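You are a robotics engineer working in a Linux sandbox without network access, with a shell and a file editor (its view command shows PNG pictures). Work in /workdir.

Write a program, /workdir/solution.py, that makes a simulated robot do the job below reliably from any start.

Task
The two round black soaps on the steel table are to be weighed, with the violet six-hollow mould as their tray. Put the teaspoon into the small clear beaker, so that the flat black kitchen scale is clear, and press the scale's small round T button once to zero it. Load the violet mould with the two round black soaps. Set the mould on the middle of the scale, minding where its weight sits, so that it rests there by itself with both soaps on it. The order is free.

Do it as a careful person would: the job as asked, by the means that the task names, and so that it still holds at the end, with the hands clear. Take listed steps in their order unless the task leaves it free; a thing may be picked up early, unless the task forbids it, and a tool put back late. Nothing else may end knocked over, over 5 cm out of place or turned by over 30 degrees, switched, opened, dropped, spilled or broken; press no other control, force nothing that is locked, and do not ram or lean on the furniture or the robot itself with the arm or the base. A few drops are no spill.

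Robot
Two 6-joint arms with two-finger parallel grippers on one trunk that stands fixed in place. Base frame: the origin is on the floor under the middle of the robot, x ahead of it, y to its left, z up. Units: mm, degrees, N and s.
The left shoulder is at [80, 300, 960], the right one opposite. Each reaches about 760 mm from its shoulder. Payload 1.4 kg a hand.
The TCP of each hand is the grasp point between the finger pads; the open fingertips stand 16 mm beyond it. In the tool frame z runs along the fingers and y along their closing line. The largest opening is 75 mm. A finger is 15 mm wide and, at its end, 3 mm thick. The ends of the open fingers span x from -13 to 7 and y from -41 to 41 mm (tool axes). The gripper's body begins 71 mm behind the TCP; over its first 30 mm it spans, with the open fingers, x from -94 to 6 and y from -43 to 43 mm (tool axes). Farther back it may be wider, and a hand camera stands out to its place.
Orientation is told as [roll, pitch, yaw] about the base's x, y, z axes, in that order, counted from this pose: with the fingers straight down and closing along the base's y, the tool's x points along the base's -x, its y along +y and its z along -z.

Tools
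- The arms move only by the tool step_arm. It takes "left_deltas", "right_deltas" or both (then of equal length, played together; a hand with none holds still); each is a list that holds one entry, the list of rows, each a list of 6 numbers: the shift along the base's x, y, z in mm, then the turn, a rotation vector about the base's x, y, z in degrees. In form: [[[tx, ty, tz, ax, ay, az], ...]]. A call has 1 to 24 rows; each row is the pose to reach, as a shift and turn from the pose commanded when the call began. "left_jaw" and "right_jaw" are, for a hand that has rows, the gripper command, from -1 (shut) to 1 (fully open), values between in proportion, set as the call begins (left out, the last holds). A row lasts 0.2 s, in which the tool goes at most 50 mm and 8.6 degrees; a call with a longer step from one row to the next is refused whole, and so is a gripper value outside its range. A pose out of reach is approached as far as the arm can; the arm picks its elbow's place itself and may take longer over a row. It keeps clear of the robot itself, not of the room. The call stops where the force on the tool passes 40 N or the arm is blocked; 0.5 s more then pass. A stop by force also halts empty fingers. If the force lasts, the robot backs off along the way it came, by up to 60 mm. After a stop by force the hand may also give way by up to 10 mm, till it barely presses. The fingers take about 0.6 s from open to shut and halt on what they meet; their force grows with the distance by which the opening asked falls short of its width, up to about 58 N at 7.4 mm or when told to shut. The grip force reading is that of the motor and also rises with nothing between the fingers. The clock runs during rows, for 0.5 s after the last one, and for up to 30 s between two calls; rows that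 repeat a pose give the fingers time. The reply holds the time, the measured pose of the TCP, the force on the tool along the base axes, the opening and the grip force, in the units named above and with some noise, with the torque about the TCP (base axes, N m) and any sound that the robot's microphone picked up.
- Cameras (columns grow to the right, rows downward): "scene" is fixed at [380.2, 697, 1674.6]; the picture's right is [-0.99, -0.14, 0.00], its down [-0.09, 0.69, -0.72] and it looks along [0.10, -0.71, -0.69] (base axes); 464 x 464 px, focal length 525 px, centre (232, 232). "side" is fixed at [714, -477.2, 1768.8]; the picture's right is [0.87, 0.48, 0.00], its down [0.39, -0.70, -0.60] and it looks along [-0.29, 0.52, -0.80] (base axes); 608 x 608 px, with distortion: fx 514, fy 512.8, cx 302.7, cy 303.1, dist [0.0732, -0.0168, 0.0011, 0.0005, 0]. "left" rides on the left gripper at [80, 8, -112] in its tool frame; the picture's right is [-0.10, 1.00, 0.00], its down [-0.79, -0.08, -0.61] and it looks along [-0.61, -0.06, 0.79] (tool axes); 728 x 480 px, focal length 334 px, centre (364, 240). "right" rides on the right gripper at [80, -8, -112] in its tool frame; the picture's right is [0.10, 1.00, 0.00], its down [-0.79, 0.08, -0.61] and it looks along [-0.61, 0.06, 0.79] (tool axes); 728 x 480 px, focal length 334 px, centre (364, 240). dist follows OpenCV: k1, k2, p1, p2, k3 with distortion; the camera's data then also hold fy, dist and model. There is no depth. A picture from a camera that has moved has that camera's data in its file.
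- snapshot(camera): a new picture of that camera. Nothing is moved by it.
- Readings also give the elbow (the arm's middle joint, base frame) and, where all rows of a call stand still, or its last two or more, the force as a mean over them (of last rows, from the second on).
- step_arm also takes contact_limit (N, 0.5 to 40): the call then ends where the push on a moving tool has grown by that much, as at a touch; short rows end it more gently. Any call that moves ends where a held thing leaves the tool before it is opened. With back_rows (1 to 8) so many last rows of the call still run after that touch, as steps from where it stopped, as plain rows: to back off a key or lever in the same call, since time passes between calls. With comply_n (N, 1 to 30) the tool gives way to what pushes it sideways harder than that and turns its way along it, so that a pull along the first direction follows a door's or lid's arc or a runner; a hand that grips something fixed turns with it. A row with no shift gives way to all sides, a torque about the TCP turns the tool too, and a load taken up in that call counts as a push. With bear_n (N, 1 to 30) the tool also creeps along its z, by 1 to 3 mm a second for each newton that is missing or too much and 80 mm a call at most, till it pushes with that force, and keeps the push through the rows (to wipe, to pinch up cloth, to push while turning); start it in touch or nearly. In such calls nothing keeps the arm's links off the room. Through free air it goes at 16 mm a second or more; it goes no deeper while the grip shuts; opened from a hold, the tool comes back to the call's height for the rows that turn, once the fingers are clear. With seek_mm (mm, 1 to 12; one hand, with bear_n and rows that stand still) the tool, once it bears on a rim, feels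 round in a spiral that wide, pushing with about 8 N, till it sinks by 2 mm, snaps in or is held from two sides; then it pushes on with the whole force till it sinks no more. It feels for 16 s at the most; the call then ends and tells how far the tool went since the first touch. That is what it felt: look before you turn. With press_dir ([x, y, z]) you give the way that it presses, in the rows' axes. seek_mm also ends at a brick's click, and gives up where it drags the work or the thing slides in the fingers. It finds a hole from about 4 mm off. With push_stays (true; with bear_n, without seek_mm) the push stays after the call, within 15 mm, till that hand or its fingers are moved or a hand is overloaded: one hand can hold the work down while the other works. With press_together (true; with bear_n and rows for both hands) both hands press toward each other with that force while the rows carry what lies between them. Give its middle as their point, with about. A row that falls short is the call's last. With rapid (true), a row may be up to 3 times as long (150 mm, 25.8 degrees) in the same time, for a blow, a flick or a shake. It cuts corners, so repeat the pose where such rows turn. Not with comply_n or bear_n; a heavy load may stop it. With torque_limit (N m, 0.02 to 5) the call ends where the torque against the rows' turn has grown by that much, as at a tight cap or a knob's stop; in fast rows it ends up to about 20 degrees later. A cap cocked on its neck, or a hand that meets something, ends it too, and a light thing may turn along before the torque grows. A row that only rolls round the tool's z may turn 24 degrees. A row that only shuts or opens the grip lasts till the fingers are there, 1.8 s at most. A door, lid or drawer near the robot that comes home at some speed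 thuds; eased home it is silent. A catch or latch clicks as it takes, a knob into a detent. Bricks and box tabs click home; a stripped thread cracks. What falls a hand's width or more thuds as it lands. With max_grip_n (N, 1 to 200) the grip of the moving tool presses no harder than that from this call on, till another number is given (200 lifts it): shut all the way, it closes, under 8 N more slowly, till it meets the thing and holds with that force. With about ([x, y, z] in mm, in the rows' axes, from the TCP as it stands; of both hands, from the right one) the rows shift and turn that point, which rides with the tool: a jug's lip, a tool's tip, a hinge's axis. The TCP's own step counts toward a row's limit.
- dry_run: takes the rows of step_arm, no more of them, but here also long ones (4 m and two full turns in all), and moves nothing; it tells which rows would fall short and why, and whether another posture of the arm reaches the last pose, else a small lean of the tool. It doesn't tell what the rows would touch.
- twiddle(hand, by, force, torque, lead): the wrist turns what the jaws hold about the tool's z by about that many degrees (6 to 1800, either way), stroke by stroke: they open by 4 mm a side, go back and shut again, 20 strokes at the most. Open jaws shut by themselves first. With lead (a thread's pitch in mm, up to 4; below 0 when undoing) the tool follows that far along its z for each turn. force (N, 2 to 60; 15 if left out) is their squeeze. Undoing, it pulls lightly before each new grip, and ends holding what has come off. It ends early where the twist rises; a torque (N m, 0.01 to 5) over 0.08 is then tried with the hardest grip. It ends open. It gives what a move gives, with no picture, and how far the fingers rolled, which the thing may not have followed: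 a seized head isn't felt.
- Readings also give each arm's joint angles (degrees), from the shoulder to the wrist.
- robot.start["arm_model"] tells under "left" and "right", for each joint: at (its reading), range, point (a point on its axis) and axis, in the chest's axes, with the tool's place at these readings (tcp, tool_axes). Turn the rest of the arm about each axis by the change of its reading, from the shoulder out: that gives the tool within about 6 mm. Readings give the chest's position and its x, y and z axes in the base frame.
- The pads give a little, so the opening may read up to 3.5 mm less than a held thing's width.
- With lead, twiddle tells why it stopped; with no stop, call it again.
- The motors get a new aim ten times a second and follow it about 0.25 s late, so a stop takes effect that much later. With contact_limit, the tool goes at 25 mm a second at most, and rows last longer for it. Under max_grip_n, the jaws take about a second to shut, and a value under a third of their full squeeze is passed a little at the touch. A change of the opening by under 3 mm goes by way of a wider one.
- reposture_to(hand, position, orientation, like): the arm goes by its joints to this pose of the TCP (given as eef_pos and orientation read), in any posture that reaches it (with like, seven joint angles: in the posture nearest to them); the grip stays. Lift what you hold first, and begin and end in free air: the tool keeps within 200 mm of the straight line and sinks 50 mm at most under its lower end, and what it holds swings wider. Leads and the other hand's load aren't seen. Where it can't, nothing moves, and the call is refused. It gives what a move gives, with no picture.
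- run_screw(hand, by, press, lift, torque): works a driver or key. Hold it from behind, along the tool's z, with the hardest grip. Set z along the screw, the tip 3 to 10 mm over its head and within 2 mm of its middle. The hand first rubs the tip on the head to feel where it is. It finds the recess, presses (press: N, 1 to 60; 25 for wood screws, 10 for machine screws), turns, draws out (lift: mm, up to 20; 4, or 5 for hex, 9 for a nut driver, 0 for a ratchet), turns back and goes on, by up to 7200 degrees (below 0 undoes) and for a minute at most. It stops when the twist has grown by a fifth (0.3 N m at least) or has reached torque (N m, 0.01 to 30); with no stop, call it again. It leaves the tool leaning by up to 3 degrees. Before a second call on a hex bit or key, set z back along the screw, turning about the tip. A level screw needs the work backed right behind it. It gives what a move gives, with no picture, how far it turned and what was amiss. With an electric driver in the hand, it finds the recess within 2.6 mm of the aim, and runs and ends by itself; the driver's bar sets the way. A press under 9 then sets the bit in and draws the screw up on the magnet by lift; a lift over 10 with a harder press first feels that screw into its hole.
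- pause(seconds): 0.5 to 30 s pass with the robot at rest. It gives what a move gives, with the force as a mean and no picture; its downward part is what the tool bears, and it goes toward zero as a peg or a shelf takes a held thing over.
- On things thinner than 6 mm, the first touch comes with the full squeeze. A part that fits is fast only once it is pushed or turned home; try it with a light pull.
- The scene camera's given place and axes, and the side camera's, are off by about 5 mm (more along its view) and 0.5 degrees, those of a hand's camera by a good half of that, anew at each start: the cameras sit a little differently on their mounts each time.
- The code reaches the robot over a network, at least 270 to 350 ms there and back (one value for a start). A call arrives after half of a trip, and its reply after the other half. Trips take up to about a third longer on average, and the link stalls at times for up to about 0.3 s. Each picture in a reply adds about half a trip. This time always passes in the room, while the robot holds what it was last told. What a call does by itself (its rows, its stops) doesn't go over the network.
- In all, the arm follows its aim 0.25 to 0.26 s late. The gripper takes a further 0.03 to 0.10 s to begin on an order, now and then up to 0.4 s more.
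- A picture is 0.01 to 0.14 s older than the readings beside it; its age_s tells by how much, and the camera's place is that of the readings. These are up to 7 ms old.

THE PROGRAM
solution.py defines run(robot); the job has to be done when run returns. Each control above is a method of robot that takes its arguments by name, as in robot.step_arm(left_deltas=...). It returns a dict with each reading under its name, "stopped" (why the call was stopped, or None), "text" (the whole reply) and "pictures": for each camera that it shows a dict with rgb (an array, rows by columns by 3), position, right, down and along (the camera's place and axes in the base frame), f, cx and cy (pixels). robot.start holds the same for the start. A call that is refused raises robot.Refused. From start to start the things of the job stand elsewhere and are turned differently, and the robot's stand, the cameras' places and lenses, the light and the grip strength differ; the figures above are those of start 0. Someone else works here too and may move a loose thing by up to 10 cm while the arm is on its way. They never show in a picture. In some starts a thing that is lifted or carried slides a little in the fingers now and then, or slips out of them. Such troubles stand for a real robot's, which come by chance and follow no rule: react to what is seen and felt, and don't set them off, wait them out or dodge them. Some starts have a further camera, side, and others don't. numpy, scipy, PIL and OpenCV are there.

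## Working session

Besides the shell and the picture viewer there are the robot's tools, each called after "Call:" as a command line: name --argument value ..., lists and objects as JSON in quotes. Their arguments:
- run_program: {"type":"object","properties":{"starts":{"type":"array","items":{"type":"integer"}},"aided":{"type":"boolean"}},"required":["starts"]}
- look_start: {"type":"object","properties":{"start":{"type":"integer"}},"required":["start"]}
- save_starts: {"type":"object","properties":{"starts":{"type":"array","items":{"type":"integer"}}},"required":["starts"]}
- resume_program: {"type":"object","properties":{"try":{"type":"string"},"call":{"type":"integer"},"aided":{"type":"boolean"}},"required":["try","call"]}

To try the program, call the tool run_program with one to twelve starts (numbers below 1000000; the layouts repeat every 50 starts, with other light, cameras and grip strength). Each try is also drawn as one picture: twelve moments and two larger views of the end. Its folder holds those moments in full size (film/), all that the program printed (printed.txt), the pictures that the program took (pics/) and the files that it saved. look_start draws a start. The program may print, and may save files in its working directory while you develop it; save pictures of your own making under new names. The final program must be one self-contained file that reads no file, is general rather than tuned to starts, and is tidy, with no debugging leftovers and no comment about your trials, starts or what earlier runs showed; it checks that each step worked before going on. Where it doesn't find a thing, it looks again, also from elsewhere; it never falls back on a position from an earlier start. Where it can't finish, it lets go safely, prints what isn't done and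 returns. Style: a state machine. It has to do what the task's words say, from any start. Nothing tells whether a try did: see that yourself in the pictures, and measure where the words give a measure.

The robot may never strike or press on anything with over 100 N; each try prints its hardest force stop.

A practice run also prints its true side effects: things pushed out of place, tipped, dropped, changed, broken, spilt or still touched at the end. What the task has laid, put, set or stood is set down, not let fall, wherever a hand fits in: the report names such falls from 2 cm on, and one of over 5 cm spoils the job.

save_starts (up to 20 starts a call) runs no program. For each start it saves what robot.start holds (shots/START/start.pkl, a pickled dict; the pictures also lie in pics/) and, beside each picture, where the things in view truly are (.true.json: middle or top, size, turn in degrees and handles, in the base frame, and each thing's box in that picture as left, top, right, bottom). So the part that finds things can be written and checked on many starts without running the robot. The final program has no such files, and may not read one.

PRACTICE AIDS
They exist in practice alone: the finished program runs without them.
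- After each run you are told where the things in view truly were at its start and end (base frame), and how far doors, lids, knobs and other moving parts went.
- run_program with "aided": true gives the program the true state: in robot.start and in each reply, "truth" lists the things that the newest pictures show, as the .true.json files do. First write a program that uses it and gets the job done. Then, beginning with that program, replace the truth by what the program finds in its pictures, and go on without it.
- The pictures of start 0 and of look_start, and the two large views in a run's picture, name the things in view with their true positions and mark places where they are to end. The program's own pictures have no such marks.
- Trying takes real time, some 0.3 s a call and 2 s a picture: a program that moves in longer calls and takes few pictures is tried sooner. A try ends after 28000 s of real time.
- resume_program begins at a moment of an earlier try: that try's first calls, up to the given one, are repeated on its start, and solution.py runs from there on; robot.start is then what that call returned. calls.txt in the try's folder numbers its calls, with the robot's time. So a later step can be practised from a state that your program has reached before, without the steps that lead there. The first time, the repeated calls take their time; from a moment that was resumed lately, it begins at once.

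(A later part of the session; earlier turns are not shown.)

```bash
cd /workdir; cat src/f_plans.py; cat dev/debug.py; cat dev/blind.py dev/swing2.py dev/sw.sh dev/spot4.py
```

```text
# ---------------------------------------------------------------- plans
# A grip is the hand's pose in the frame of the thing that it takes.

Handling = namedtuple("Handling", "opening squeeze widths near weight climb")
HANDLING = {"spoon": Handling(26, 15, (0.6, 11), 10, 0.25, 0), "soap": Handling(75, 30, (58, 68), 27, 0.9, 140),
            "mould": Handling(56, 200, (12, 27), 27, 1.2, 0), "beaker": Handling(26, 15, (0.5, 12), 25, 0.8, 20)}
HOVER = 50


def grounded(grips, width):
    """The grips at the height at which fingers that are this far apart touch the ground."""
    lowest = apply(grips, fingertip_balls(width)[:, :3])[..., 2].min(1) - 1.5
    return shifted(grips, -lowest[:, None] * Z)


def spoon_holds(overturned):
    """Ways to hold the spoon, their costs in firmness, how low it lies there (0 to 1), and which are on its handle.

    Fingers that lean to the side or close askew hardly catch the handle's low end."""
    along, flip, pitch, lean = combinations([-5, -20, -30, -40], [0, 180], np.linspace(-20, 55, 11), range(-20, 21, 10))
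    holds = grounded(pinch(along[:, None] * X, spin(0, lean) @ hand_turn(flip, pitch), [0, 0, 12]), 9)
    low = np.interp(along, [-40, -30, -20, -5], [0, 0, 0, 0.2] if overturned else [1, 0.35, 0.1, 0])
    costs = 2 * low + 2 * (along > -10) + (1 + 2 * low) * (lean / 7) ** 2 + (np.maximum(pitch - 35, 0) / 6) ** 2
    return holds, costs, low, along < -10


def rolled(hold, overturned):
    """The spoon is bent: once it has rolled onto its edge in leaning fingers, its bowl swings aside and up."""
    lean = np.degrees(np.arctan(hold.frame[1, 2] / hold.frame[1, 1]))
    if abs(lean) < 5 or overturned:
        raise Setback("the spoon has rolled in the fingers")
    pivot = apply(inverse(hold.frame), 12 * Z)
    return hold.swung(hold.frame @ pinch(pivot, spin(2, -11 * np.sign(lean)) @ spin(1, -6), pivot))


def spoon_drops(beaker, holds):
    """For each hold: hand poses with the spoon, bowl down, over the beaker and in it, and what each costs."""
    toward, lean, roll = combinations(np.arange(0, 360, 45), [0, 10, 20], np.arange(0, 360, 15))
    toward, lean, roll = (v[(lean > 0) | (toward == 0)] for v in (toward, lean, roll))
    R = spin(2, toward) @ spin(1, 90 - lean) @ spin(0, roll)
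    inside = pinch(beaker + (7 + 40 * np.cos(np.radians(lean)))[:, None] * Z, R, [30, 0, 8]) @ holds[:, None]
    short_by = np.maximum(apply(holds, 12 * Z)[:, 0] + 40, 0) * 0.45
    above = pinch(beaker + 142 * Z, R, [48, 0, 8]) @ holds[:, None]
    return above, shifted(inside, short_by[:, None, None] * Z), (lean / 10) ** 2


def insertions(world, arm, holds):
    above, inside, cost = spoon_drops(world.place("beaker")[:3, 3], holds)
    return above, inside, cost + strain(arm, world.room("spoon"), whole_hand(26), above, inside)


def plan_insertion(world, arm):
    """The poses of the hand that holds the spoon: over the beaker, and with the spoon standing in it."""
    above, inside, costs = (each[0] for each in insertions(world, arm, inverse(arm.held.frame)[None]))
    if not np.isfinite(costs.min()):
        raise Setback("the beaker is out of reach with this grip")
    return above[costs.argmin()], inside[costs.argmin()]


def relay_spots(world):
    """Poses in which the spoon may be laid down on the scale, clear of its edges and its button."""
    x, y, yaw = combinations(np.arange(-60, 61, 30), np.arange(-50, 51, 25), np.arange(0, 360, 15))
    spots = pose(np.c_[x, y, 0 * x + 18], spin(2, yaw))
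    spine = apply(spots, np.linspace([-66, 0, 0], [58, 0, 0], 7))
    safe = (gap_to(SIZES["scale"], spine - 999 * Z) < -8) & (np.linalg.norm(spine - BUTTON, axis=-1) > 32)
    return world.place("scale") @ spots[safe.all(1)]


def plan_spoon(world, failed):
    """If it can be taken: the arm, its grip and opening, how it then holds the spoon, and where it lays it down.

    The last is None if that hold gets it into the beaker. Fingers that close askew turn the spoon.
    Grips like those that have failed are less welcome."""
    holds, firmness, low, on_handle = spoon_holds(world.overturned("spoon"))
    arms, room, spots = list(world.arms.values()), world.room("spoon"), relay_spots(world)
    glass = Room(-np.inf, [(world.place("beaker"), "beaker")])

    def strains(poses, width):
        costs = np.stack([strain(arm, room, hand_balls(width), poses, shifted(poses, 25 * Z)) for arm in arms], -2)
        near = np.isfinite(costs).any(-2)
        gaps = np.full(near.shape, np.inf)
        gaps[near] = np.min([glass.gap(shifted(poses[near], up * Z), whole_hand(width)) for up in (0, 15, 30)], 0)
        return costs + np.maximum(18 - gaps[..., None, :], 0) ** 2 / 4

    finish = np.full((len(arms), len(holds)), np.inf)
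    finish[:, on_handle] = [insertions(world, arm, holds[on_handle])[2].min(1) for arm in arms]
    onward, on_spots = finish, strains(spots[:, None] @ holds, 24)
    for _ in range(3):
        relaid = 12 + on_spots + (on_spots + firmness + onward).min((1, 2))[:, None, None]
        onward = np.minimum(finish, relaid.min(0))
    best = (np.inf,)
    for skew in (0, -15, 15, -30, 30, -45, 45):
        opening = HANDLING["spoon"].opening + 10 * ("spoon" in world.faint) + 0.4 * abs(skew)
        grips = pose(R=spin(2, skew)) @ grounded(holds, opening)
        costs = strains(world.place("spoon") @ grips, opening) + firmness + (1 + 12 * low) * (skew / 13) ** 2
        costs += relaid.min(0) if skew else onward
        tips = apply(inverse(world.place("scale")) @ world.place("spoon") @ grips, fingertip_balls(opening)[:, :3])
        costs += 2 * np.maximum(16 - np.linalg.norm(tips - BUTTON, axis=-1).min(1), 0)
        for grip in failed:
            costs += 5 * (np.abs(grips - grip)[:, :3, :3].max((1, 2)) < 0.12)
        a, g = np.unravel_index(costs.argmin(), costs.shape)
        if costs[a, g] < best[0]:
            spot = None if not skew and finish[a, g] <= onward[a, g] else spots[relaid[:, a, g].argmin()]
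            best = costs[a, g], arms[a], grips[g], opening, holds[g], spot
    return best[1:]


def on_tray(world, name):
    """Where a soap is in the mould's frame, with x pointing away from the robot."""
    mould = world.place("mould")
    return apply(inverse(mould @ facing_robot(mould)), world.place(name)[:3, 3])


def stray_soaps(world):
    """The soaps that have not been laid near a crossing of the mould's middle rib, where two are in balance."""
    places = {name: on_tray(world, name) for name in SOAPS}
    return [name for name, (x, y, _) in places.items()
            if np.hypot(x - 10, abs(y) - 39.5) > 22 or name in world.as_fallen]


def soap_spot(world, name):
    """How well a soap can be placed on the mould's middle rib, beside the other one, and where."""
    mould = world.place("mould") @ facing_robot(world.place("mould"))
    other = SOAPS[1 - SOAPS.index(name)]
    there = on_tray(world, other)
    if not world.on_mould(other):
        there = np.array([10, np.copysign(39.5, there[1]), 30])
    spots = np.linspace([10, -79, 30], [10, 79, 30], 17)
    crowding = np.maximum(77 - np.linalg.norm((spots - there)[:, :2], axis=1), 0)
    costs = 10 * crowding + 0.4 * np.abs(spots[:, 1] + there[1]) + np.abs(np.abs(spots[:, 1]) - 39.5)
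    return costs.min(), apply(mould, spots[costs.argmin()])


def plan_soap(world, name, spot):
    """The arm, its grip and the soap's pose on the spot."""
    turned, tilt = np.meshgrid(np.arange(-75, 76, 5), np.arange(15, 61, 5))
    room, frame, best = world.room(name), world.place(name), (np.inf,)
    for arm in world.arms.values():
        ends = [pinch(16.5 * Z, hand_turn(heading(point - arm.chain.base) + turned, tilt), [-2, 0, 8])
                for point in (frame[:3, 3], spot)]
        ends = [frame @ pose(R=spin(2, -heading(frame[:3, 0]))) @ ends[0], shifted(ends[1], spot)]
        take, leave = (strain(arm, room, whole_hand(75), T, shifted(T, HOVER * Z)) + np.abs(turned) / 30 for T in ends)
        costs = take.min(1) + leave.min(1) + np.abs(tilt[:, 0] - 28) / 8
        k = costs.argmin()
        if costs[k] < best[0]:
            grip = inverse(frame) @ ends[0][k, take[k].argmin()]
            best = costs[k], arm, grip, ends[1][k, leave[k].argmin()] @ inverse(grip)
    if not np.isfinite(best[0]):
        raise Setback(f"no hand can bring {name} to the mould")
    return best[1:]


def facing_robot(mould):
    """The turn of the mould's frame, none or half, after which its x points away from the robot."""
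    return pose(R=spin(2, 0 if mould[0, 0] > 0 else 180))


def crowding(mould, beakers):
    """By how much a beaker at each of these places lacks 12 mm of room beside the mould."""
    return np.maximum(12 + SIZES["beaker"][0] - gap_to(SIZES["mould"], apply(inverse(mould), beakers) - 999 * Z), 0)


def plan_mould(world, goals, cost, *ignored):
    """The arm, its grip on a wall between two hollows and the best of these goals for the mould."""
    mould, balls, best = world.place("mould"), whole_hand(56), (np.inf,)
    wall, tilt = combinations([-39.5, 39.5], np.arange(40, 61, 5))
    grips = facing_robot(mould) @ pose(np.c_[0 * wall - 46.5, wall, 0 * wall + 25], hand_turn(0, tilt))
    goals = goals @ facing_robot(mould)
    take, leave = mould @ grips, goals @ grips[:, None]
    before, after = world.room("mould", "spoon", *ignored), world.room("mould", "spoon", *SOAPS, *ignored)
    for arm in world.arms.values():
        costs = cost + (np.abs(tilt - 48) / 5 + strain(arm, before, balls, take, shifted(take, HOVER * Z)))[:, None]
        costs += strain(arm, after, balls, leave, shifted(leave, 25 * Z))
        g, k = np.unravel_index(costs.argmin(), costs.shape)
        if costs[g, k] < best[0]:
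            best = costs[g, k], arm, grips[g], goals[k]
    if not np.isfinite(best[0]):
        raise Setback("no hand can move the mould to its place")
    return best[1:]


def plan_weighing(world, beaker_stays=True):
    """The plan that brings the mould onto the middle of the pan."""
    aside, yaw = combinations(np.arange(0, -31, -3), np.arange(0, 51, 5))
    goals = world.place("scale") @ pose(PAN + np.c_[0 * aside - 2, aside, 0 * aside], spin(2, yaw))
    cost, lack = np.abs(aside) * 0.7 + np.abs(yaw - 10) / 10, crowding(goals, world.place("beaker")[:3, 3])
    if beaker_stays:
        return plan_mould(world, goals, cost + 1.5 * lack + 99 * (lack > 12))
    return plan_mould(world, goals, cost + 0.2 * lack, "beaker", *SOAPS)


def plan_unloading(world, home):
    """The plan that brings the mould back to the table, near its home and clear of the scale."""
    x, y, yaw = combinations(np.arange(-40, 41, 20), np.arange(-20, 21, 10), np.arange(-20, 21, 10))
    goals = home @ facing_robot(home) @ pose(np.c_[x, y, 0 * x], spin(2, yaw))
    lack = np.maximum(15 - world.over("scale", apply(goals, footprint("mould"))).min(1), 0)
    lack += crowding(goals, world.place("beaker")[:3, 3])
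    return plan_mould(world, goals, np.hypot(x, y) / 20 + np.abs(yaw) / 10 + 5 * lack)


def way_past_button(world, arm, grip, goal):
    """A pose by way of which the mould gets to the goal, as little over the T button as the arm's reach allows."""
    begin, scale = world.place("mould"), world.place("scale")
    ahead = np.arange(0, 71, 10)
    stops = shifted(poses_between(begin, goal, 6)[1:-1, None], ahead[:, None] * scale[:3, 0])
    costs = ahead / 40 + strain(arm, world.room("mould", *SOAPS), whole_hand(20), shifted(stops @ grip, 40 * Z))
    for index in np.ndindex(costs.shape):
        way = np.vstack([poses_between(begin, stops[index], 12), poses_between(stops[index], goal, 12)])
        beside = gap_to(SIZES["mould"], apply(inverse(way), apply(scale, BUTTON)) - 999 * Z)
        costs[index] += np.clip(10 - beside, 0, 15).mean() + crowding(way, world.place("beaker")[:3, 3]).max()
    return stops[np.unravel_index(costs.argmin(), costs.shape)]


def beaker_spot(world, home):
    """A better pose, near its home, for a beaker that is in the way of the mould or of a fallen spoon, else None."""
    beaker = world.place("beaker")
    shifts = np.vstack([0 * Z] + [ring(home - beaker[:3, 3], radius)[:-1:4] * [1, 1, 0] for radius in range(0, 39, 4)])
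    spots = beaker[:3, 3] + shifts
    costs = 0.2 * np.linalg.norm(shifts, axis=1) + 0.5 * np.maximum(spots[:, 0] - max(home[0], 640), 0)
    costs += 3 * crowding(plan_weighing(world, beaker_stays=False)[2], spots)
    costs += 3 * np.maximum(45 - world.over("scale", spots), 0)
    if "spoon" in world.known & world.fallen:
        costs += np.maximum(110 - np.linalg.norm((spots - world.place("spoon")[:3, 3])[:, :2], axis=1), 0)
    return shifted(beaker, shifts[costs.argmin()]) if costs.min() < costs[0] - 18 else None


def plan_beaker(world, home):
    """For a beaker that is in the way and can be moved: the arm, its grip on the rim and the beaker's new pose."""
    side, turned, tilt = combinations([-1, 1], np.arange(-60, 61, 10), np.arange(10, 61, 5))
    frame, goal, best = world.place("beaker"), beaker_spot(world, home), (np.inf,)
    for arm in world.arms.values() if goal is not None else ():
        toward = heading(frame[:3, 3] - arm.chain.base) - heading(frame[:3, 0]) + turned
        grips = pinch(spin(2, toward) @ Y * 33.5 * side[:, None] + 84 * Z, hand_turn(toward, tilt), [-2, 0, 8])
        costs = np.abs(turned) / 30 + tilt / 8 + strain(
            arm, world.room("beaker"), whole_hand(26), frame @ grips, shifted(frame @ grips, 20 * Z), goal @ grips)
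        if costs.min() < best[0]:
            best = costs.min(), arm, grips[costs.argmin()], goal
    return best[1:]


def plan_button(world):
    """The arm, and the pose in the scale's frame in which its shut fingertips touch the T button."""
    turned, tilt = combinations(np.arange(-45, 46, 15), np.arange(10, 51, 5))
    scale, best = world.place("scale"), (np.inf,)
    for arm in world.arms.values():
        toward = heading(apply(scale, BUTTON) - arm.chain.base) - heading(scale[:3, 0]) + turned
        touches = pinch(BUTTON, hand_turn(toward, tilt), [5, 0, 16])
        T = scale @ touches
        costs = np.abs(turned) / 30 + tilt / 5 + strain(arm, world.room(), hand_balls(0), T, shifted(T, HOVER * Z))
        if costs.min() < best[0]:
            best = costs.min(), arm, touches[costs.argmin()]
    if not np.isfinite(best[0]):
        raise Setback("no hand reaches the T button")
    return best[1:]


# ===== development harness
import pickle, traceback, time as _time
np.set_printoptions(precision=1,suppress=True,linewidth=200)
_L=open('log.txt','w'); _S={'n':0,'t':0,'truth':{},'call':0}
def _log(*a): print(f"{_S['t']:6.1f} c{_S['call']}",*a,file=_L,flush=True)
SPY=False
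def wrap(a,p=360.): return (a+p/2)%p-p/2
_TN={'spoon':'teaspoon'}
def _truth(name,near):
    c=[t for t in _S['truth'].get(_TN.get(name,kind_of(name)),[]) if 'centre' in t]
    return min(c,key=lambda t:np.linalg.norm(np.array(t['centre'])-near)) if c else None
class _R:
    def __init__(s,r): s.r=r; s.start=r.start; s.Refused=r.Refused
    def snapshot(s,camera):
        r=s.r.snapshot(camera=camera); _S['n']+=1; _S['call']+=1; _S['truth']={}
        for t in r.get('truth',[]): _S['truth'].setdefault(t['name'].split()[-1],[]).append(t)
        return r
    def step_arm(s,**k):
        r=s.r.step_arm(**k); _S['t']=r['t']; _S['call']+=1
        x=[l for l in r['text'].split('\n') if any(w in l for w in('heard','reach','short'))]
        if x or r['stopped']: _log('   !!',r['stopped'],x)
        return r
def _wrap(cls,name,after=None,before=None):
    f=getattr(cls,name)
    def g(s,*a,**k):
        if before: before(s,*a,**k)
        r=f(s,*a,**k)
        if after: after(s,r,*a,**k)
        return r
    g.__name__=name; setattr(cls,name,g)
for _n in [n for n,f in vars(Job).items() if callable(f) and n not in('__init__','run','choose','step_for_spoon','mould_is_set','beaker_in_the_way','undone','clear_hands')]:
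    _wrap(Job,_n,before=lambda s,*a,_n=_n,**k:_log('=====',_n,_S.get('why','') if _n=='recover' else ''))
_pr=print
def print(*a,**k):
    if 'file' not in k: _S['why']=str(a[0]).split(': ',1)[-1]
    _pr(*a,**k)
_wrap(World,'spoon_shows_in_beaker',lambda w,r,v:_log('   in beaker',r,'%.3f'%np.ptp(np.percentile(v.sample(cv2.medianBlur(v.feature('light'),5),v.project(np.vstack([ring(w.place('beaker')[:3,3],q) for q in range(2,19,2)])),0),[4,96]))))
_wrap(World,'spoon_has_swung',lambda w,r,a:_log('   SWUNG' if r else '   not swung','bowl',apply(a.true_pose()@a.held.frame,[48,0,7]),[np.array(t['centre'])+48*unit(np.subtract(t['centre'],t['handles'][0])) for t in _S['truth'].get('teaspoon',[]) if 'handles' in t]))
_wrap(World,'spot_spoon',lambda w,r:_log('   spot_spoon',r,*([w.place('spoon')[:3,3],round(heading(w.place('spoon')[:3,0])),_truth('spoon',0)] if r else [])))
for _n in ('find','take','carry','set_down','calibrate'):
    _wrap(Worker,_n,before=lambda s,*a,_n=_n,**k:_log(' --',_n,*[x.hand if isinstance(x,Arm) else x for x in a if isinstance(x,(str,Arm))]))
def _moved(s,r,path,**k):
    T=s.true_pose(); m=twist_between(s.chain.tool(path[-1]),s.reading)
    _log(f'   {s.hand[0]} {len(path)}r',T[:3,3].round(),f'tilt {np.degrees(np.arccos(-T[2,2])):.0f} miss',m[:3],f'{np.linalg.norm(m[3:]):.1f} w {s.width} F {np.linalg.norm(s.reply[s.hand+"_force"]):.0f} mg {s.chain.margin(path).min():.0f}','T' if k.get('touching') else '',*([np.round(x,1) for x in(path[-1]-s.q,s.lag)] if abs(m[:3]).max()>9 else []))
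_wrap(Arm,'follow',_moved)
def _spy(s,r,*a,**k):
    if s.held and 'truth' in s.robot.start:
        s.robot.snapshot(camera='side'); T=s.true_pose()@s.held.frame; c=apply(T,[0,0,SIZES[kind_of(s.held.name)][3]/2]); t=_truth(s.held.name,c)
        if t: _log('      held',s.held.name,'in hand off',(np.array(t['centre'])-c)@T[:3,:3],'yaw',t.get('yaw'),round(heading(T[:3,0])),'tilt',t.get('tilt'),round(np.degrees(np.arccos(T[2,2]))),'w',s.width)
if SPY: _wrap(Arm,"step",_spy)
_wrap(Arm,'set_jaw',lambda s,r,w,**k:_log(f'   {s.hand[0]} jaw {w} -> {s.width}'))
def _pic(w,v,camera):
    v.n=_S['n']; _log(f'  pic {v.n} {camera}')
    pickle.dump(dict(camera=camera,cam=v.camera(),rgb=cv2.imencode('.jpg',v.rgb.astype(np.uint8),[1,95])[1],free=cv2.imencode('.png',v.free)[1],focal=v.focal,centre=v.centre,distortion=v.distortion,truth=_S['truth'],
        places={n:w.place(n) for n in THINGS if n in w.belief.part},known=set(w.known),arms={h:(a.true_pose(),a.width,a.held and tuple(a.held)) for h,a in w.arms.items()}),open(f'v{v.n:03d}.pkl','wb'))
_wrap(World,'picture',_pic)
def _tr(w,r,v,name,**k):
    if not hasattr(v,'last'): return
    o,c,found,seen,miss=v.last; del v.last
    if seen.sum()<12: return
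    P=w.place(name); t=_truth(name,P[:3,3]); e=''
    if t: e=f"err {P[:2,3]-t['centre'][:2]}"+(f" {wrap(heading(P[:3,0])-t['yaw'],360 if name=='spoon' else 90):.0f}" if name in('spoon','mould','scale') else '')
    _log(f"      {'ok ' if r else 'NO '}{name} {found.sum()}/{seen.sum()}={found.sum()/seen.sum():.2f} s{v.surprise:.0f} {e}")
_wrap(World,'track',_tr)
_wrap(World,'candidates',lambda w,r,v,name,*a:_log('      cand',name,[(round(float(s),2),T[:3,3].round().tolist()) for s,T,_ in r[:3]]))
_ps=plan_spoon
def plan_spoon(w,*a):
    r=_ps(w,*a)
    if not r: return r
    G=spoon_holds(False)[0]; k=np.abs(G-r[3]).sum((1,2)).argmin(); c=combinations([-5, -20, -30, -40], [0, 180], np.linspace(-20, 55, 11), np.arange(-20, 21, 10))
    _log('   PLAN along,flip,pitch,lean',[int(x[k]) for x in c],'skew',round(twist_between(r[3],r[1])[5]),'relay' if r[4] is not None else '','over' if w.overturned('spoon') else ''); return r
def run(robot):
    try: Job(_R(robot)).run()
    except Exception: _log(traceback.format_exc()); print(traceback.format_exc()[-700:])
    _log('end')
_wrap(World,'first_place',lambda w,r,n:_log('   HOME',r,w.place(n)[:2,3]))
BLIND=0.6

import os
_rng2=np.random.default_rng(int.from_bytes(os.urandom(4),'little')); _todo=[1]; _blind=[_rng2.random()<BLIND]
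_pi=plan_insertion
def plan_insertion(w,arm):
    if _todo:
        h=arm.held
        for x in _rng2.permutation([-35,35]).tolist()+[-28,28]:
            arm.held=h.swung(pinch(12*Z,spin(1,x),12*Z)@h.frame)
            try: r=_pi(w,arm)
            except Setback: arm.held=h; continue
            _todo.pop(); _log('   !! SWING',x,'blind' if _blind[0] else 'seeing',list(w.fixed)); return r
    return _pi(w,arm)
_hs=World.spoon_has_swung
def _hs2(w,a):
    if _blind[0] and not _todo:
        _blind[0]=False; h=a.held; _hs(w,a); a.held=h; return False
    return _hs(w,a)
World.spoon_has_swung=_hs2
Job.load_soap=lambda s:None
if _rng2.random()<.35:
    _ri=_R.__init__
    def _init(s,r):
        _ri(s,r); s.start=dict(r.start); s.start['pictures']={k:v for k,v in r.start['pictures'].items() if k!='side'}
    _R.__init__=_init
cd /workdir; for d in runs/$1_start*; do echo "${d#runs/}: $(grep -E 'SWING|SWUNG|not swung|in beaker|recover|spot_spoon|Error|thud|make_room' $d/log.txt | sed -E 's/^ *([0-9]+)\.[0-9] c[0-9]+ +/\1 /; s/along,flip,pitch,lean//; s/array//; s/.name.: .teaspoon., .centre.://; s/ +/ /g; s/([0-9])\.[0-9]? *([],)]| )/\1\2/g' | cut -c1-76 | tr '\n' '|' | cut -c1-900)"; done; date
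exec(open('spot3.py').read().split('def one')[0].replace("return '%.2f/%.2f %2.0f %3.0f |'%(","a,b=np.unravel_index((s*(dd>35)).argmax(),s.shape); return '%s %.2f/%.2f %2.0f %3.0f |'%((grid[a,b,:2]-w.place('beaker')[:2,3]).astype(int) if wt==.6 else '',"))
def one(i):
    run,ds,F,t=C[i]; V=handviews(run,t); out=[]
    for cams in(([('scene','side')] if 'side' in ds else [])+[('scene',)]) if V else []:
        w=mk(ds,F,cams); v=V[0]
        for n in('scale','mould'): v.hide(v.project(apply(w.place(n),body_balls(n)[:,:3])),10)
        out.append(f'{run} {len(cams)} '+' '.join(spot(w,v,*a,t) for a in((.5,6,61),(.6,6,61),(.6,6,41),(.6,4,61),(1,6,61))))
    return '\n'.join(out)
from multiprocessing import Pool
with Pool(2) as p: print('\n'.join(x for x in p.map(one,range(len(C))) if x))
```

```bash
cd /workdir; cat src/b_view.py src/d_things.py; cat dev/p dev/_p.py dev/sm.py
```

```text
# ---------------------------------------------------------------- pictures

FINGER_OUTER = np.array([[7.1, 19.6, -44.5], [7.1, 13.3, -29.5], [7.1, 6.9, -14.5], [7.1, 5.0, -4.5],
                         [7.1, 3.3, 5.5], [7.1, 2.0, 12.5]])
FINGER_INNER = np.array([[-32.0, 0, -21.5], [-24.4, 0, -9.5], [-18.1, 0, 0.5], [-11.0, 0, 8.5], [-6.5, 0, 13.5]])
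FINGER_REST = np.array([[7.1, 0, 16], [-6, 0, 16], [7.1, 0, -60], [7.1, 27, -58], [-60, 0, -40]])


def finger_points(points, width, side):
    return (points + [0, width / 2, 0]) * [1, side, 1]


class Edges:
    """Points on a thing's edges. Across each, a feature of the picture falls along the normal
    (a step) or peaks (a ridge). The real edge may lie off them by slack."""

    def __init__(self, points, tangents, normals, feature, ridge=False, weight=1.0, slack=0.0):
        self.points, self.tangents, self.normals = points, unit(tangents), normals
        self.feature, self.ridge, self.weight, self.slack = feature, ridge, weight, slack

    @classmethod
    def chain(cls, corners, normal, feature, step=4.0, **options):
        """Along a polyline; without a normal, the feature falls to the right of a level line."""
        corners = np.asarray(corners, float)
        along = np.r_[0, np.cumsum(np.linalg.norm(np.diff(corners, axis=0), axis=1))]
        count = max(int(along[-1] / step), 2)
        at = (np.arange(count) + 0.5) * along[-1] / count
        before, points, after = (np.stack([np.interp(at + by, along, column) for column in corners.T], 1)
                                 for by in (-step / 4, 0, step / 4))
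        tangents = unit(after - before)
        normals = np.cross(tangents, Z) if normal is None else np.tile(normal, (count, 1))
        return cls(points, tangents, normals, feature, **options)

    def only(self, chosen):
        return Edges(self.points[chosen], self.tangents[chosen], self.normals[chosen],
                     self.feature, self.ridge, self.weight, self.slack)


def ring(centre, radius, first=0.0, last=360.0):
    a = np.radians(np.linspace(first, last, 97))
    return np.asarray(centre, float) + radius * np.stack([np.cos(a), np.sin(a), 0 * a], 1)


def rounded_box(centre, half_x, half_y, radius):
    corners = [ring(np.add(centre, [sx * (half_x - radius), sy * (half_y - radius), 0]), radius, 90 * k, 90 * k + 90)
               for k, (sx, sy) in enumerate(((1, 1), (-1, 1), (-1, -1), (1, -1)))]
    return np.vstack(corners + [corners[0][:1]])


class View:
    """A picture with its camera, whose true pose is a function of the belief."""

    def __init__(self, name, picture, belief, arm=None):
        self.name, self.belief, self.arm = name, belief, arm
        self.rgb = np.asarray(picture["rgb"])[..., :3].astype(np.float32)
        left, _, right = np.linalg.svd(np.array([picture[k] for k in ("right", "down", "along")], float).T)
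        self.given = pose(picture["position"], left @ right)
        self.focal = np.array([picture["f"], picture.get("fy", picture["f"])], float)
        self.centre = np.array([picture["cx"], picture["cy"]], float) - 0.5
        self.distortion = picture.get("dist")
        self.features = {}
        self.free = np.ones(self.rgb.shape[:2], np.uint8)
        if arm is None:
            self.errors = [name]
            if name not in belief.part:
                belief.set(name, 0, [5, 5, 10, 0.5, 0.5, 0.5])
        else:
            if arm.mount is None:
                arm.mount = inverse(arm.reading) @ self.given
            self.q = arm.chain.joints(self.given @ inverse(arm.mount))
            self.width = arm.width
            self.errors = arm.errors + [name + " mount"]

    def on_hand(self, x=None):
        return nudged(self.arm.mount, self.belief.get(self.name + " mount", x))

    def camera(self, x=None):
        if self.arm is None:
            return self.given @ nudged(np.eye(4), self.belief.get(self.name, x))
        return self.arm.true_pose(self.q, x) @ self.on_hand(x)

    def project(self, points, camera=None):
        camera = self.camera() if camera is None else camera
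        d = (points - camera[:3, 3]) @ camera[:3, :3]
        uv = np.where(d[..., 2:] > 5, d[..., :2] / np.maximum(d[..., 2:], 5), 9.0)
        if self.distortion is not None:
            k1, k2, p1, p2, k3 = self.distortion
            u, v = uv[..., 0], uv[..., 1]
            r = np.minimum(u * u + v * v, 1.5)
            gain = 1 + r * (k1 + r * (k2 + r * k3))
            uv = np.stack([u * gain + 2 * p1 * u * v + p2 * (r + 2 * u * u),
                           v * gain + 2 * p2 * u * v + p1 * (r + 2 * v * v)], -1)
        return uv * self.focal + self.centre

    def hide(self, pixels, border=5):
        hull = cv2.convexHull(np.clip(pixels, -3000, 3000).astype(np.int32))
        cv2.fillConvexPoly(self.free, hull, 0)
        cv2.polylines(self.free, [hull], True, 0, 2 * border)

    def hide_balls(self, balls):
        camera = self.camera()
        depths = (balls[:, :3] - camera[:3, 3]) @ camera[:3, 2]
        for (u, v), depth, radius in zip(self.project(balls[:, :3], camera), depths, balls[:, 3]):
            if depth > 60:
                cv2.circle(self.free, (int(u), int(v)), int((radius + 6) * self.focal[0] / depth), 0, -1)

    def hide_fingers(self):
        for side in (-1, 1):
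            points = finger_points(np.vstack([FINGER_OUTER, FINGER_INNER, FINGER_REST]), self.width, side)
            self.hide(self.project(points, self.on_hand()))
        rail = np.array([[x, y, -45] for x in (-92, -120) for y in (-80, 80)] + [[7, -75, -60], [7, 75, -60]])
        self.free[int(self.project(rail, self.on_hand())[:, 1].min()):] = 0

    def sees(self, pixels):
        return self.sample(self.free, pixels, 0) > 0.99

    @staticmethod
    def sample(image, pixels, outside=np.nan):
        return map_coordinates(image, [pixels[..., 1], pixels[..., 0]], np.float32, 1, cval=outside)

    def feature(self, name):
        """A number for each pixel, scaled so that a clear edge steps by about 1. 'dark' is 'light' negated."""
        if name not in self.features:
            r, g, b = cv2.split(cv2.GaussianBlur(self.rgb, (0, 0), 0.8))
            grey, violet = (r + g + b) / 3, np.minimum(r, b)
            self.features[name] = {
                "violet": lambda: (violet - 0.7 * g) / 40,
                "light": lambda: np.log(grey + 25),
                "dark": lambda: -np.log(grey + 25),
                "black": lambda: -np.log(np.minimum(grey + 4 * np.maximum(violet - g - 6, 0), 170) + 25),
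                "orange": lambda: (r - b - 0.25 * r - 12) / 25,
                "green": lambda: np.maximum(g - (r + b) / 2, -12) / 16,
            }[name]()
        return self.features[name]

    def across(self, edges, camera):
        """Where the edge points show, and the edges' normals there."""
        at = self.project(edges.points, camera)
        tangent = unit(self.project(edges.points + 0.3 * edges.tangents, camera) - at)
        normal = tangent[:, ::-1] * [1, -1]
        outward = self.project(edges.points + 0.3 * edges.normals, camera) - at
        return at, normal * np.where((outward * normal).sum(1) < 0, -1, 1)[:, None]

    def measure(self, edges, camera, reach):
        """For each edge point: its slope over the camera's twist, the offset to the picture's edge, its strength."""
        at, normal = self.across(edges, camera)
        s = np.arange(-reach - 3, reach + 3.01, 0.5)
        pixels = at[:, None] + s[:, None] * normal[:, None]
        profile = np.where(self.sees(pixels), self.sample(self.feature(edges.feature), pixels), np.nan)
        if edges.ridge:
            response = profile[:, 6:-6] - np.maximum(profile[:, :-12], profile[:, 12:])
        else:
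            response = profile[:, 4:-8] - profile[:, 8:-4]
        s = s[6:-6]
        visible = np.isfinite(response[:, len(s) // 2])
        response = np.nan_to_num(response)
        k = np.clip((np.sqrt(np.maximum(response, 0)) * np.exp(-0.4 * (s / reach) ** 2)).argmax(1), 1, len(s) - 2)
        a, b, c = (response[np.arange(len(k)), k + j] for j in (-1, 0, 1))
        offset = s[k] + 0.5 * np.clip(0.5 * (a - c) / np.minimum(a - 2 * b + c, -1e-6), -1, 1)
        ray = edges.points - camera[:3, 3]
        d = ray @ camera[:3, :3]
        depth = np.maximum(d[:, 2:], 5)
        pull = normal * self.focal / depth
        pull = np.c_[pull, -(pull * d[:, :2] / depth).sum(1)] @ camera[:3, :3].T
        return (-np.c_[pull, np.radians(np.cross(ray, pull))], offset, np.where(visible, b, np.nan),
                edges.slack * self.focal[0] / depth[:, 0])

    def shift_to_match(self, outline, camera, reach=72):
        """Coarse search for a camera that is off by some degrees. Gives the twist to try first."""
        best, fields = (-np.inf, None), {}
        for name in {edges.feature for edges in outline}:
            smooth = cv2.GaussianBlur(self.feature(name), (0, 0), 3)
            slopes = np.stack([cv2.Sobel(smooth, cv2.CV_32F, 1, 0), cv2.Sobel(smooth, cv2.CV_32F, 0, 1)]) / 8
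            slopes *= self.free / (np.hypot(*slopes) + 0.04)
            fields[name] = np.pad(slopes, ((0, 0), (reach, reach), (reach, reach)))
        for roll in (-6, -3, 0, 3, 6):
            for ahead in (-12, 0, 12):
                twist = np.r_[camera[:3, 2] * ahead, camera[:3, 2] * roll]
                score, spots = np.zeros((reach + 1, reach + 1), np.float32), []
                for edges in outline:
                    at, normal = self.across(edges, nudged(camera, twist))
                    inside = ((at > 0) & (at < np.array(self.free.shape[::-1]) - 1)).all(1)
                    spots.append(at[inside])
                    for (u, v), n in zip(at[inside].astype(int), normal[inside] * edges.weight):
                        patch = fields[edges.feature][:, v:v + 2 * reach + 1:2, u:u + 2 * reach + 1:2]
                        score -= n[0] * patch[0] + n[1] * patch[1]
                if score.max() > best[0] and score.max() > 0:
                    shift = 2.0 * np.array(np.unravel_index(score.argmax(), score.shape))[::-1] - reach
                    was = np.vstack(spots).mean(0)
                    rays = unit(np.c_[(np.array([was + shift, was]) - self.centre) / self.focal, [1, 1]])
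                    best = score.max(), twist + np.r_[0, 0, 0, camera[:3, :3] @ np.degrees(np.cross(*rays))]
        return best[1]

    def scores(self, kind, centre, reach):
        """How well a thing matches at each yaw on a level grid of places round the centre."""
        outline_for, yaws, cell, mark = kind.outline, kind.yaws, kind.cell, kind.mark
        camera = self.camera()
        eye = camera[:3, 3] - centre
        pad = int(max(np.abs(e.points[:, :2]).max() for e in outline_for(eye)) * 1.5 / cell) + 2
        nx, ny = 2 * (np.asarray(reach) / cell).astype(int) + 1
        grid = np.stack(np.meshgrid(np.arange(nx + 2 * pad) - pad - nx // 2, np.arange(ny + 2 * pad) - pad - ny // 2,
                                    [0], indexing="ij"), -1)[:, :, 0] * cell + centre
        blur = max(0.35 * cell * self.focal[0] / np.linalg.norm(eye), 0.3)

        @lru_cache(None)
        def flat(feature, level):
            pixels = self.project(grid + level * Z, camera)
            return (self.sample(cv2.GaussianBlur(self.feature(feature), (0, 0), blur), pixels, 0),
                    cv2.erode(self.sees(pixels).astype(np.uint8), np.ones((5, 5))))

        @lru_cache(None)
        def response(feature, ridge, level, direction):
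            image, seen = flat(feature, level)
            across, along = np.tensordot(spin(2, -direction)[:2, :2], np.mgrid[-5:6, -5:6], 1)

            def strip(offset):
                kernel = np.exp(-0.5 * ((across - offset) / 0.6) ** 2 - 0.5 * (along / 1.8) ** 2)
                return cv2.filter2D(image, -1, kernel / kernel.sum())

            if ridge:
                rise = np.maximum(strip(0) - np.maximum(strip(-3), strip(3)), -0.01)
            else:
                rise = (strip(-1.3) - strip(1.3)) / 5
            return seen * rise / (np.abs(rise) + 0.03)

        total = np.zeros((len(yaws), nx, ny), np.float32)
        for score, R in zip(total, spin(2, yaws)):
            outline = outline_for(eye @ R)
            for edges in outline:
                points, directions = edges.points @ R.T, np.round(heading(edges.normals @ R.T) / 20) % 18 * 20
                cells = np.round(points[:, :2] / cell).astype(int) + pad
                for (i, j), level, direction in zip(cells, 3 * np.round(points[:, 2] / 3), directions):
                    score += edges.weight * response(edges.feature, edges.ridge, level, direction)[i:i + nx, j:j + ny]
            score /= sum(e.weight * len(e.points) for e in outline)
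        if mark:
            feature, height, radius = mark
            disc = cv2.getStructuringElement(cv2.MORPH_ELLIPSE, (2 * int(radius / cell) + 1,) * 2)
            marked = np.clip(cv2.dilate(np.multiply(*flat(feature, height)), disc), 0, 1)
            total *= 0.5 + 0.5 * marked[pad:-pad, pad:-pad]
        return grid[pad:-pad, pad:-pad], total

    def fit(self, outline, relative, names, coarse=False, reach=None, needed=0.6, fewest=25):
        """Match an outline to the picture and, if enough of it is there, let the belief learn from it.

        relative(x) is the camera's pose in the outline's frame. Tells whether it matched."""
        camera = relative(self.belief.x)
        H = self.belief.slope(relative, names)
        spread = H @ self.belief.P @ H.T + np.diag(np.square([0.25, 0.25, 0.25, 0.04, 0.04, 0.04]))
        twist = self.shift_to_match(outline, camera) if coarse else np.zeros(6)
        if twist is None:
            return False
        reach = reach or (16 if self.arm else 7)
        for width in np.geomspace(reach, 3 if self.arm else 2, 8).round():
            parts = [self.measure(edges, nudged(camera, twist), width) for edges in outline]
            J, offset, strength, slack = (np.concatenate(column) for column in zip(*parts))
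            seen = np.isfinite(strength)
            trust = np.clip(np.nan_to_num(strength) / 0.1 - 0.4, 0, 1)
            trust *= np.concatenate([np.full(len(e.points), e.weight) for e in outline])
            weights = trust
            for _ in range(5):
                weights = weights / (max(width / 2, 1.2) ** 2 + (2 * slack) ** 2)
                information, pull = (J.T * weights) @ J, (J.T * weights) @ offset
                change = np.linalg.solve(information + inverse(spread), pull - inverse(spread) @ twist)
                miss = offset - J @ change
                weights = trust / (1 + (miss / np.hypot(max(width / 3, 0.8), slack)) ** 2) ** 2
            twist = twist_between(camera, nudged(nudged(camera, twist), change))
        found = (np.abs(miss) < np.hypot(1.3, slack)) & (np.nan_to_num(strength) > 0.07)
        share = found.sum() / max(seen.sum(), 1) if found.sum() >= fewest else 0.0
        if share < needed or twist @ inverse(spread) @ twist > 60:
            return False
        self.belief.update(H, spread, twist, information)
        return True

    def fit_fingers(self):
        outline = [Edges.chain(finger_points(points, self.width, side), np.array([0, side * way, 0]), "dark", 2.0)
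                   for side in (-1, 1) for points, way in ((FINGER_OUTER, 1), (FINGER_INNER, -1))]
        return self.fit(outline, self.on_hand, [self.name + " mount"], reach=25)

    def fit_thing(self, name, outline, **options):
        return self.fit(outline, lambda x: inverse(place_of(self.belief, name, x)) @ self.camera(x),
                        self.errors + [name, "table"], **options)


def place_of(belief, name, x=None):
    """A thing's frame: its origin is under its middle, on what it stands on."""
    px, py, yaw, height, rise_x, rise_y = belief.get(name, x)
    return pose([px, py, belief.get("table", x)[0] + height], spin(1, -rise_x) @ spin(0, rise_y) @ spin(2, yaw))


# ---------------------------------------------------------------- what the things look like
# Each outline is in the thing's frame and depends on where the eye is in that frame.

HOLLOWS = [(x, y) for x in (-40.5, 40.5) for y in (-79, 0, 79)]
MOULD_EDGES = [Edges.chain(rounded_box([0, 0, 30], 86, 125.5, 12), None, "violet", 6)] + [
    Edges.chain(ring([x, y, 30], 33)[::-1], None, "violet", 7) for x, y in HOLLOWS]
SCALE_RIM = Edges.chain(rounded_box([0, 0, 18], 110, 85, 20), None, "black", 5, slack=0.4)
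SCALE_DISPLAY = Edges.chain(rounded_box([-86.5, 0, 18], 12.5, 31, 1), None, "green", 3, weight=2.0)
BEAKER_EDGES = [Edges.chain(ring([0, 0, z], r), None, "dark", 3.5, ridge=True, slack=0.8)
                for r, z in ((34.8, 95), (24, 0.5))]

#                         along, half width, height
SPOON_SHAPE = np.array([[-69, 3.0, 3], [-65, 4.6, 3], [-55, 4.8, 3], [-40, 4.3, 3.5], [-30, 3.9, 5], [0, 2.8, 10],
                        [18, 2.5, 13], [25, 4, 11], [32, 11, 10], [40, 14, 9.5], [48, 14.5, 9], [58, 12.5, 8],
                        [66, 7.5, 7], [70, 2, 7]])
OVERTURNED_SPOON_SHAPE = np.c_[SPOON_SHAPE[:, :2], 16 - SPOON_SHAPE @ [0.07, 0, 1]]


def mould_outline(eye):
    return MOULD_EDGES


def scale_outline(eye):
    return [SCALE_RIM.only(((eye - SCALE_RIM.points) * SCALE_RIM.normals).sum(1) < 10), SCALE_DISPLAY]


def beaker_outline(eye):
    return BEAKER_EDGES


def soap_outline(eye):
    """The far top edge and the flanks; on the near side the soap merges with its mirror image."""
    toward = heading(eye)
    aside = np.degrees(np.arccos(32.3 / max(np.hypot(*eye[:2]), 33)))
    outline = [Edges.chain(ring([0, 0, 21], 31.7, toward + aside, toward + 360 - aside), None, "black", 2.5, slack=1.2)]
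    for angle in (toward - aside, toward + aside):
        out = spin(2, angle) @ X
        outline.append(Edges.chain([32.3 * out + 2 * Z, 32.3 * out + 20 * Z], out, "black", 3, slack=0.6))
    return outline


def spoon_outline(eye, shape=SPOON_SHAPE):
    rim = np.vstack([shape * [1, -1, 1], shape[::-1]])
    return [Edges.chain(rim, None, "light", 3, slack=0.6 + 1.5 * (1 - unit(eye)[2]) ** 2)]


def spoon_stencils(yaw):
    """For the bowl and the handle: weights on a 2 mm grid, above 0 on the spoon and below 0 round it."""
    along, across = np.tensordot(spin(2, -yaw)[:2, :2], 2 * np.mgrid[-44:45, -44:45], 1)
    outside = np.hypot(np.maximum(np.abs(across) - np.interp(along, *SPOON_SHAPE.T[:2]), 0),
                       np.maximum(np.abs(along) - 70, 0))
    for part in (along > 22, along < 22):
        on, around = part & (outside < 2), part & (outside > 7) & (outside < 15)
        yield on / on.sum() - 1.5 * around / around.sum()


def spoon_lines():
    """Points along the spoon, as many on its bowl as on its handle, and then along four lines just outside it."""
    along = np.r_[-66:21:6, 36:65:2]
    half, height = (np.interp(along, SPOON_SHAPE[:, 0], column) for column in SPOON_SHAPE.T[1:])
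    return [np.c_[along, 0 * along, height - 2] + (half[:, None] + 6) * out for out in (0 * Y, Y, -Y, Z, -Z)]


Kind = namedtuple("Kind", "outline yaws cell score share mark", defaults=[None])
KINDS = {"mould": Kind(mould_outline, np.arange(-90, 90, 3), 3.0, 0.35, 0.5),
         "scale": Kind(scale_outline, np.arange(-180, 180, 4), 3.0, 0.45, 0.55),
         "beaker": Kind(beaker_outline, [0], 1.5, 0.33, 0.45),
         "soap": Kind(soap_outline, [0], 2.0, 0.55, 0.6, ("orange", 21, 22)),
         "spoon": Kind(spoon_outline, np.arange(-180, 180, 4), 1.5, 0.5, 0.45)}
OVERTURNED = {"soap": KINDS["soap"]._replace(mark=None),
              "spoon": KINDS["spoon"]._replace(outline=partial(spoon_outline, shape=OVERTURNED_SPOON_SHAPE))}
SOAPS = ("soap 1", "soap 2")
THINGS = ("mould", "scale", *SOAPS, "beaker", "spoon")
PAN = np.array([18.0, 0, 18])
BUTTON = np.array([-86.0, -55, 21])


def kind_of(name):
    return name.split()[0]


def footprint(kind):
    """Points round and under a thing's foot, in its frame."""
    half_x, half_y, radius, _ = SIZES[kind]
    rim = Edges.chain(rounded_box([0, 0, 0], half_x, half_y, radius), None, None, 10).points
    return np.vstack([rim * share for share in (1, 0.8, 0.6, 0.4, 0.2)])


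def body_balls(name):
    """Points round the foot and the top of a thing, in its frame."""
    half_x, half_y, radius, height = SIZES[kind_of(name)]
    foot = Edges.chain(rounded_box([0, 0, 0], half_x, half_y, radius), None, None, 16).points
    return np.pad(np.vstack([foot, foot + height * Z]), ((0, 0), (0, 1)))
#!/bin/bash
# apply a patch script from stdin, then build with the harness
cd /workdir/dev; (echo "from ed import *"; cat) > _p.py; python3 _p.py && ./mk.sh dev/debug.py && echo built
from ed import *
sub('g_job.py','''    def find(self, name):
''','''    def find(self, name, aside=0):
''','''        for lookout in self.lookouts(name):
            view = self.look_for(name, *lookout)
''','''        for point, swing in self.lookouts(name):
            view = self.look_for(name, point, swing + aside)
''')
between('g_job.py','    def check_beaker','    def load_soap','''    def check_beaker(self):
        """See whether the spoon is in the beaker; from two sides if it does not show or the beaker has been pushed."""
        world, was = self.world, self.world.place("beaker")
        self.stand_back()
        world.overview()
        inside = world.spoon_shows_in_beaker(self.find("beaker"))
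        if not inside or np.linalg.norm((world.place("beaker") - was)[:2, 3]) > 10:
            inside = all(world.spoon_shows_in_beaker(self.find("beaker", aside)) for aside in (-35, 35))
        if not inside:
            world.fallen.add("spoon")
            return self.seek_spoon
        self.achieved.add("spoon in beaker")
        return self.choose()

''')
sub('e_world.py','''        self.fallen, self.as_fallen = set(), set()
''','''        self.fallen, self.as_fallen, self.spoon_spots = set(), set(), []
''',
'''        """Look for the spoon beside the scale. On steel it is too faint to show but as a change of its shape."""
''','''        """Look for the spoon beside the scale. On steel it is too faint to show but as a change of its shape.

        Spots that have been tried count for less each time."""
''',
'''        k, i, j = np.unravel_index(scores.argmax(), scores.shape)
        if scores[k, i, j] > 0.2:
''','''        scores *= (scores > 0.2) * (1 - sum(np.linalg.norm(grid - spot, axis=-1) < 30 for spot in self.spoon_spots) / 4)
        k, i, j = np.unravel_index(scores.argmax(), scores.shape)
        if scores[k, i, j] > 0:
            self.spoon_spots.append(grid[i, j])
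''')
import sys,glob,re
for d in sorted(glob.glob(f'/workdir/runs/{sys.argv[1]}_start*'),key=lambda s:int(s.split('start')[1])):
    L=open(d+'/log.txt').read().split('\n'); out=[]; last={}
    for l in L:
        if 'PLAN' in l: out.append('P'+re.sub(r'[ ]','',l.split('lean')[1]).replace('skew0',''))
        m=re.search(r'([lr]) jaw 0 -> (\S+)',l)
        if m: out.append(m[1]+m[2])
        if '!!' in l: out.append(re.sub(r".*!! |None |heard: |[\[\]']",'',l)[:50])
        if 'recover' in l: out.append('<'+l.split('recover')[1].strip()[:45]+'>')
        m=re.search(r'held (\w+).* off \[(.*)\] yaw (\S+) (\S+) tilt (\S+) (\S+)',l)
        if m and m[5]!='None':
            t=abs(float(m[5])-float(m[6])); 
            if t>3.5 and abs(t-last.get(m[1],0))>2.5: out.append(f'{m[1]}~{t:.0f}'); last[m[1]]=t
        if 'Error' in l: out.append(l)
    print(d.split('start')[1],L[-2].split()[0],'s:',' '.join(out)[:int(sys.argv[2]) if len(sys.argv)>2 else 420])
```

```bash
cd /workdir; cat dev/spot3.py; cat dev/ed.py; cat src/a_core.py | sed -n 1,40p
```

```text
from spot1 import *
def handviews(run,t):
    L=open(f'/workdir/runs/{run}/log.txt').read(); out=[]
    for m in re.finditer(r'pic (\d+) (left|right)',L):
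        v,d=saved(g,run,int(m[1])); u=d['truth'].get('teaspoon')
        if not u or np.abs(np.subtract(u[0]['centre'],t['centre'])).max()>3: continue
        c=np.array(t['centre'],float); px=v.project(c+np.array([[-60],[0],[60]])*(spin(2,t['yaw'])@X)); dist=np.linalg.norm(d['cam'][:3,3]-c)
        if v.sees(px).all() and 200<dist<400: out.append(v)
    return out[:1]
def marks(v,gain,k):
    grey=v.rgb.mean(2).astype(np.uint8); a,b=(np.log(cv2.medianBlur(grey,s)+25.) for s in(5,k)); return np.minimum(abs(a-b)*gain,1).astype(np.float32)
def spot(w,v,wt,gain,k,t):
    centre, (half_x, half_y) = WORK_AREA
    grid = centre + np.moveaxis(np.mgrid[-half_x:half_x:2, -half_y:half_y:2, 2:3], 0, -1)[:, :, 0]
    grid[..., 2] += w.ground(grid, "spoon")
    change, yaws = w.change(grid).astype(np.float32), KINDS["spoon"].yaws
    px=v.project(grid); change+=v.sees(px)*wt*(v.sample(marks(v,gain,k),px,0)-change)
    scores = np.ones((len(yaws), *change.shape), np.float32) * (w.over("scale", grid) > 0)
    for score, yaw in zip(scores, yaws):
        for stencil in spoon_stencils(yaw):
            score *= np.maximum(cv2.filter2D(change, -1, stencil), 0) ** 0.5
    s=scores.max(0); dd=np.linalg.norm(grid[...,:2]-t['centre'][:2],axis=-1); i,j=np.unravel_index((s*(dd<25)).argmax(),s.shape)
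    return '%.2f/%.2f %2.0f %3.0f |'%(s[i,j],s[dd>35].max(),abs((grid[i,j]-t['centre'])@spin(2,t['yaw'])@Y),(yaws[scores[:,i,j].argmax()]-t['yaw']+180)%360-180)
def one(i):
    run,ds,F,t=C[i]; V=handviews(run,t); out=[]
    for cams in(([('scene','side')] if 'side' in ds else [])+[('scene',)]) if V else []:
        out.append(f'{run} {len(cams)} '+' '.join(spot(mk(ds,F,cams),V[0],*a,t) for a in((0,6,61),(.5,6,61),(.5,10,61),(.7,6,61),(1,6,61))))
    return '\n'.join(out)
from multiprocessing import Pool
with Pool(2) as p: print('\n'.join(x for x in p.map(one,range(len(C))) if x))
def sub(f,*pairs):
    f='/workdir/'+(f if '/' in f else 'src/'+f); s=open(f).read()
    for a,b in zip(pairs[::2],pairs[1::2]):
        assert a in s,(f,a); s=s.replace(a,b)
    open(f,'w').write(s)
def between(f,a,b,new):
    f='/workdir/'+(f if '/' in f else 'src/'+f); s=open(f).read(); i=s.index(a); j=s.index(b,i+1) if b else len(s)
    open(f,'w').write(s[:i]+new+s[j:])
"""Weigh two soaps in their mould: clear the scale, zero it, load the mould and set it on the pan.

Units are mm, degrees and N. Poses are 4 x 4 matrices in the base frame.
"""
from collections import Counter, namedtuple
from functools import lru_cache, partial
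from itertools import product

import cv2
import numpy as np
from scipy.ndimage import map_coordinates
from scipy.optimize import linprog

HANDS = ("left", "right")
X, Y, Z = np.eye(3)
NO_LOAD = (0.0, np.zeros(3))


class Setback(Exception):
    """A step did not work out. Names the things whose places are in doubt since."""

    def __init__(self, why, *doubted):
        super().__init__(why)
        self.doubted = doubted


# ---------------------------------------------------------------- geometry

def unit(v):
    return v / (np.linalg.norm(v, axis=-1, keepdims=True) + 1e-12)


def heading(v):
    return np.degrees(np.arctan2(v[..., 1], v[..., 0]))


def spin(axis, angle):
    """Rotations about the base axis 0, 1 or 2; the angle may be an array."""
    a = np.radians(np.asarray(angle, float))
    i, j = (axis + 1) % 3, (axis + 2) % 3
```

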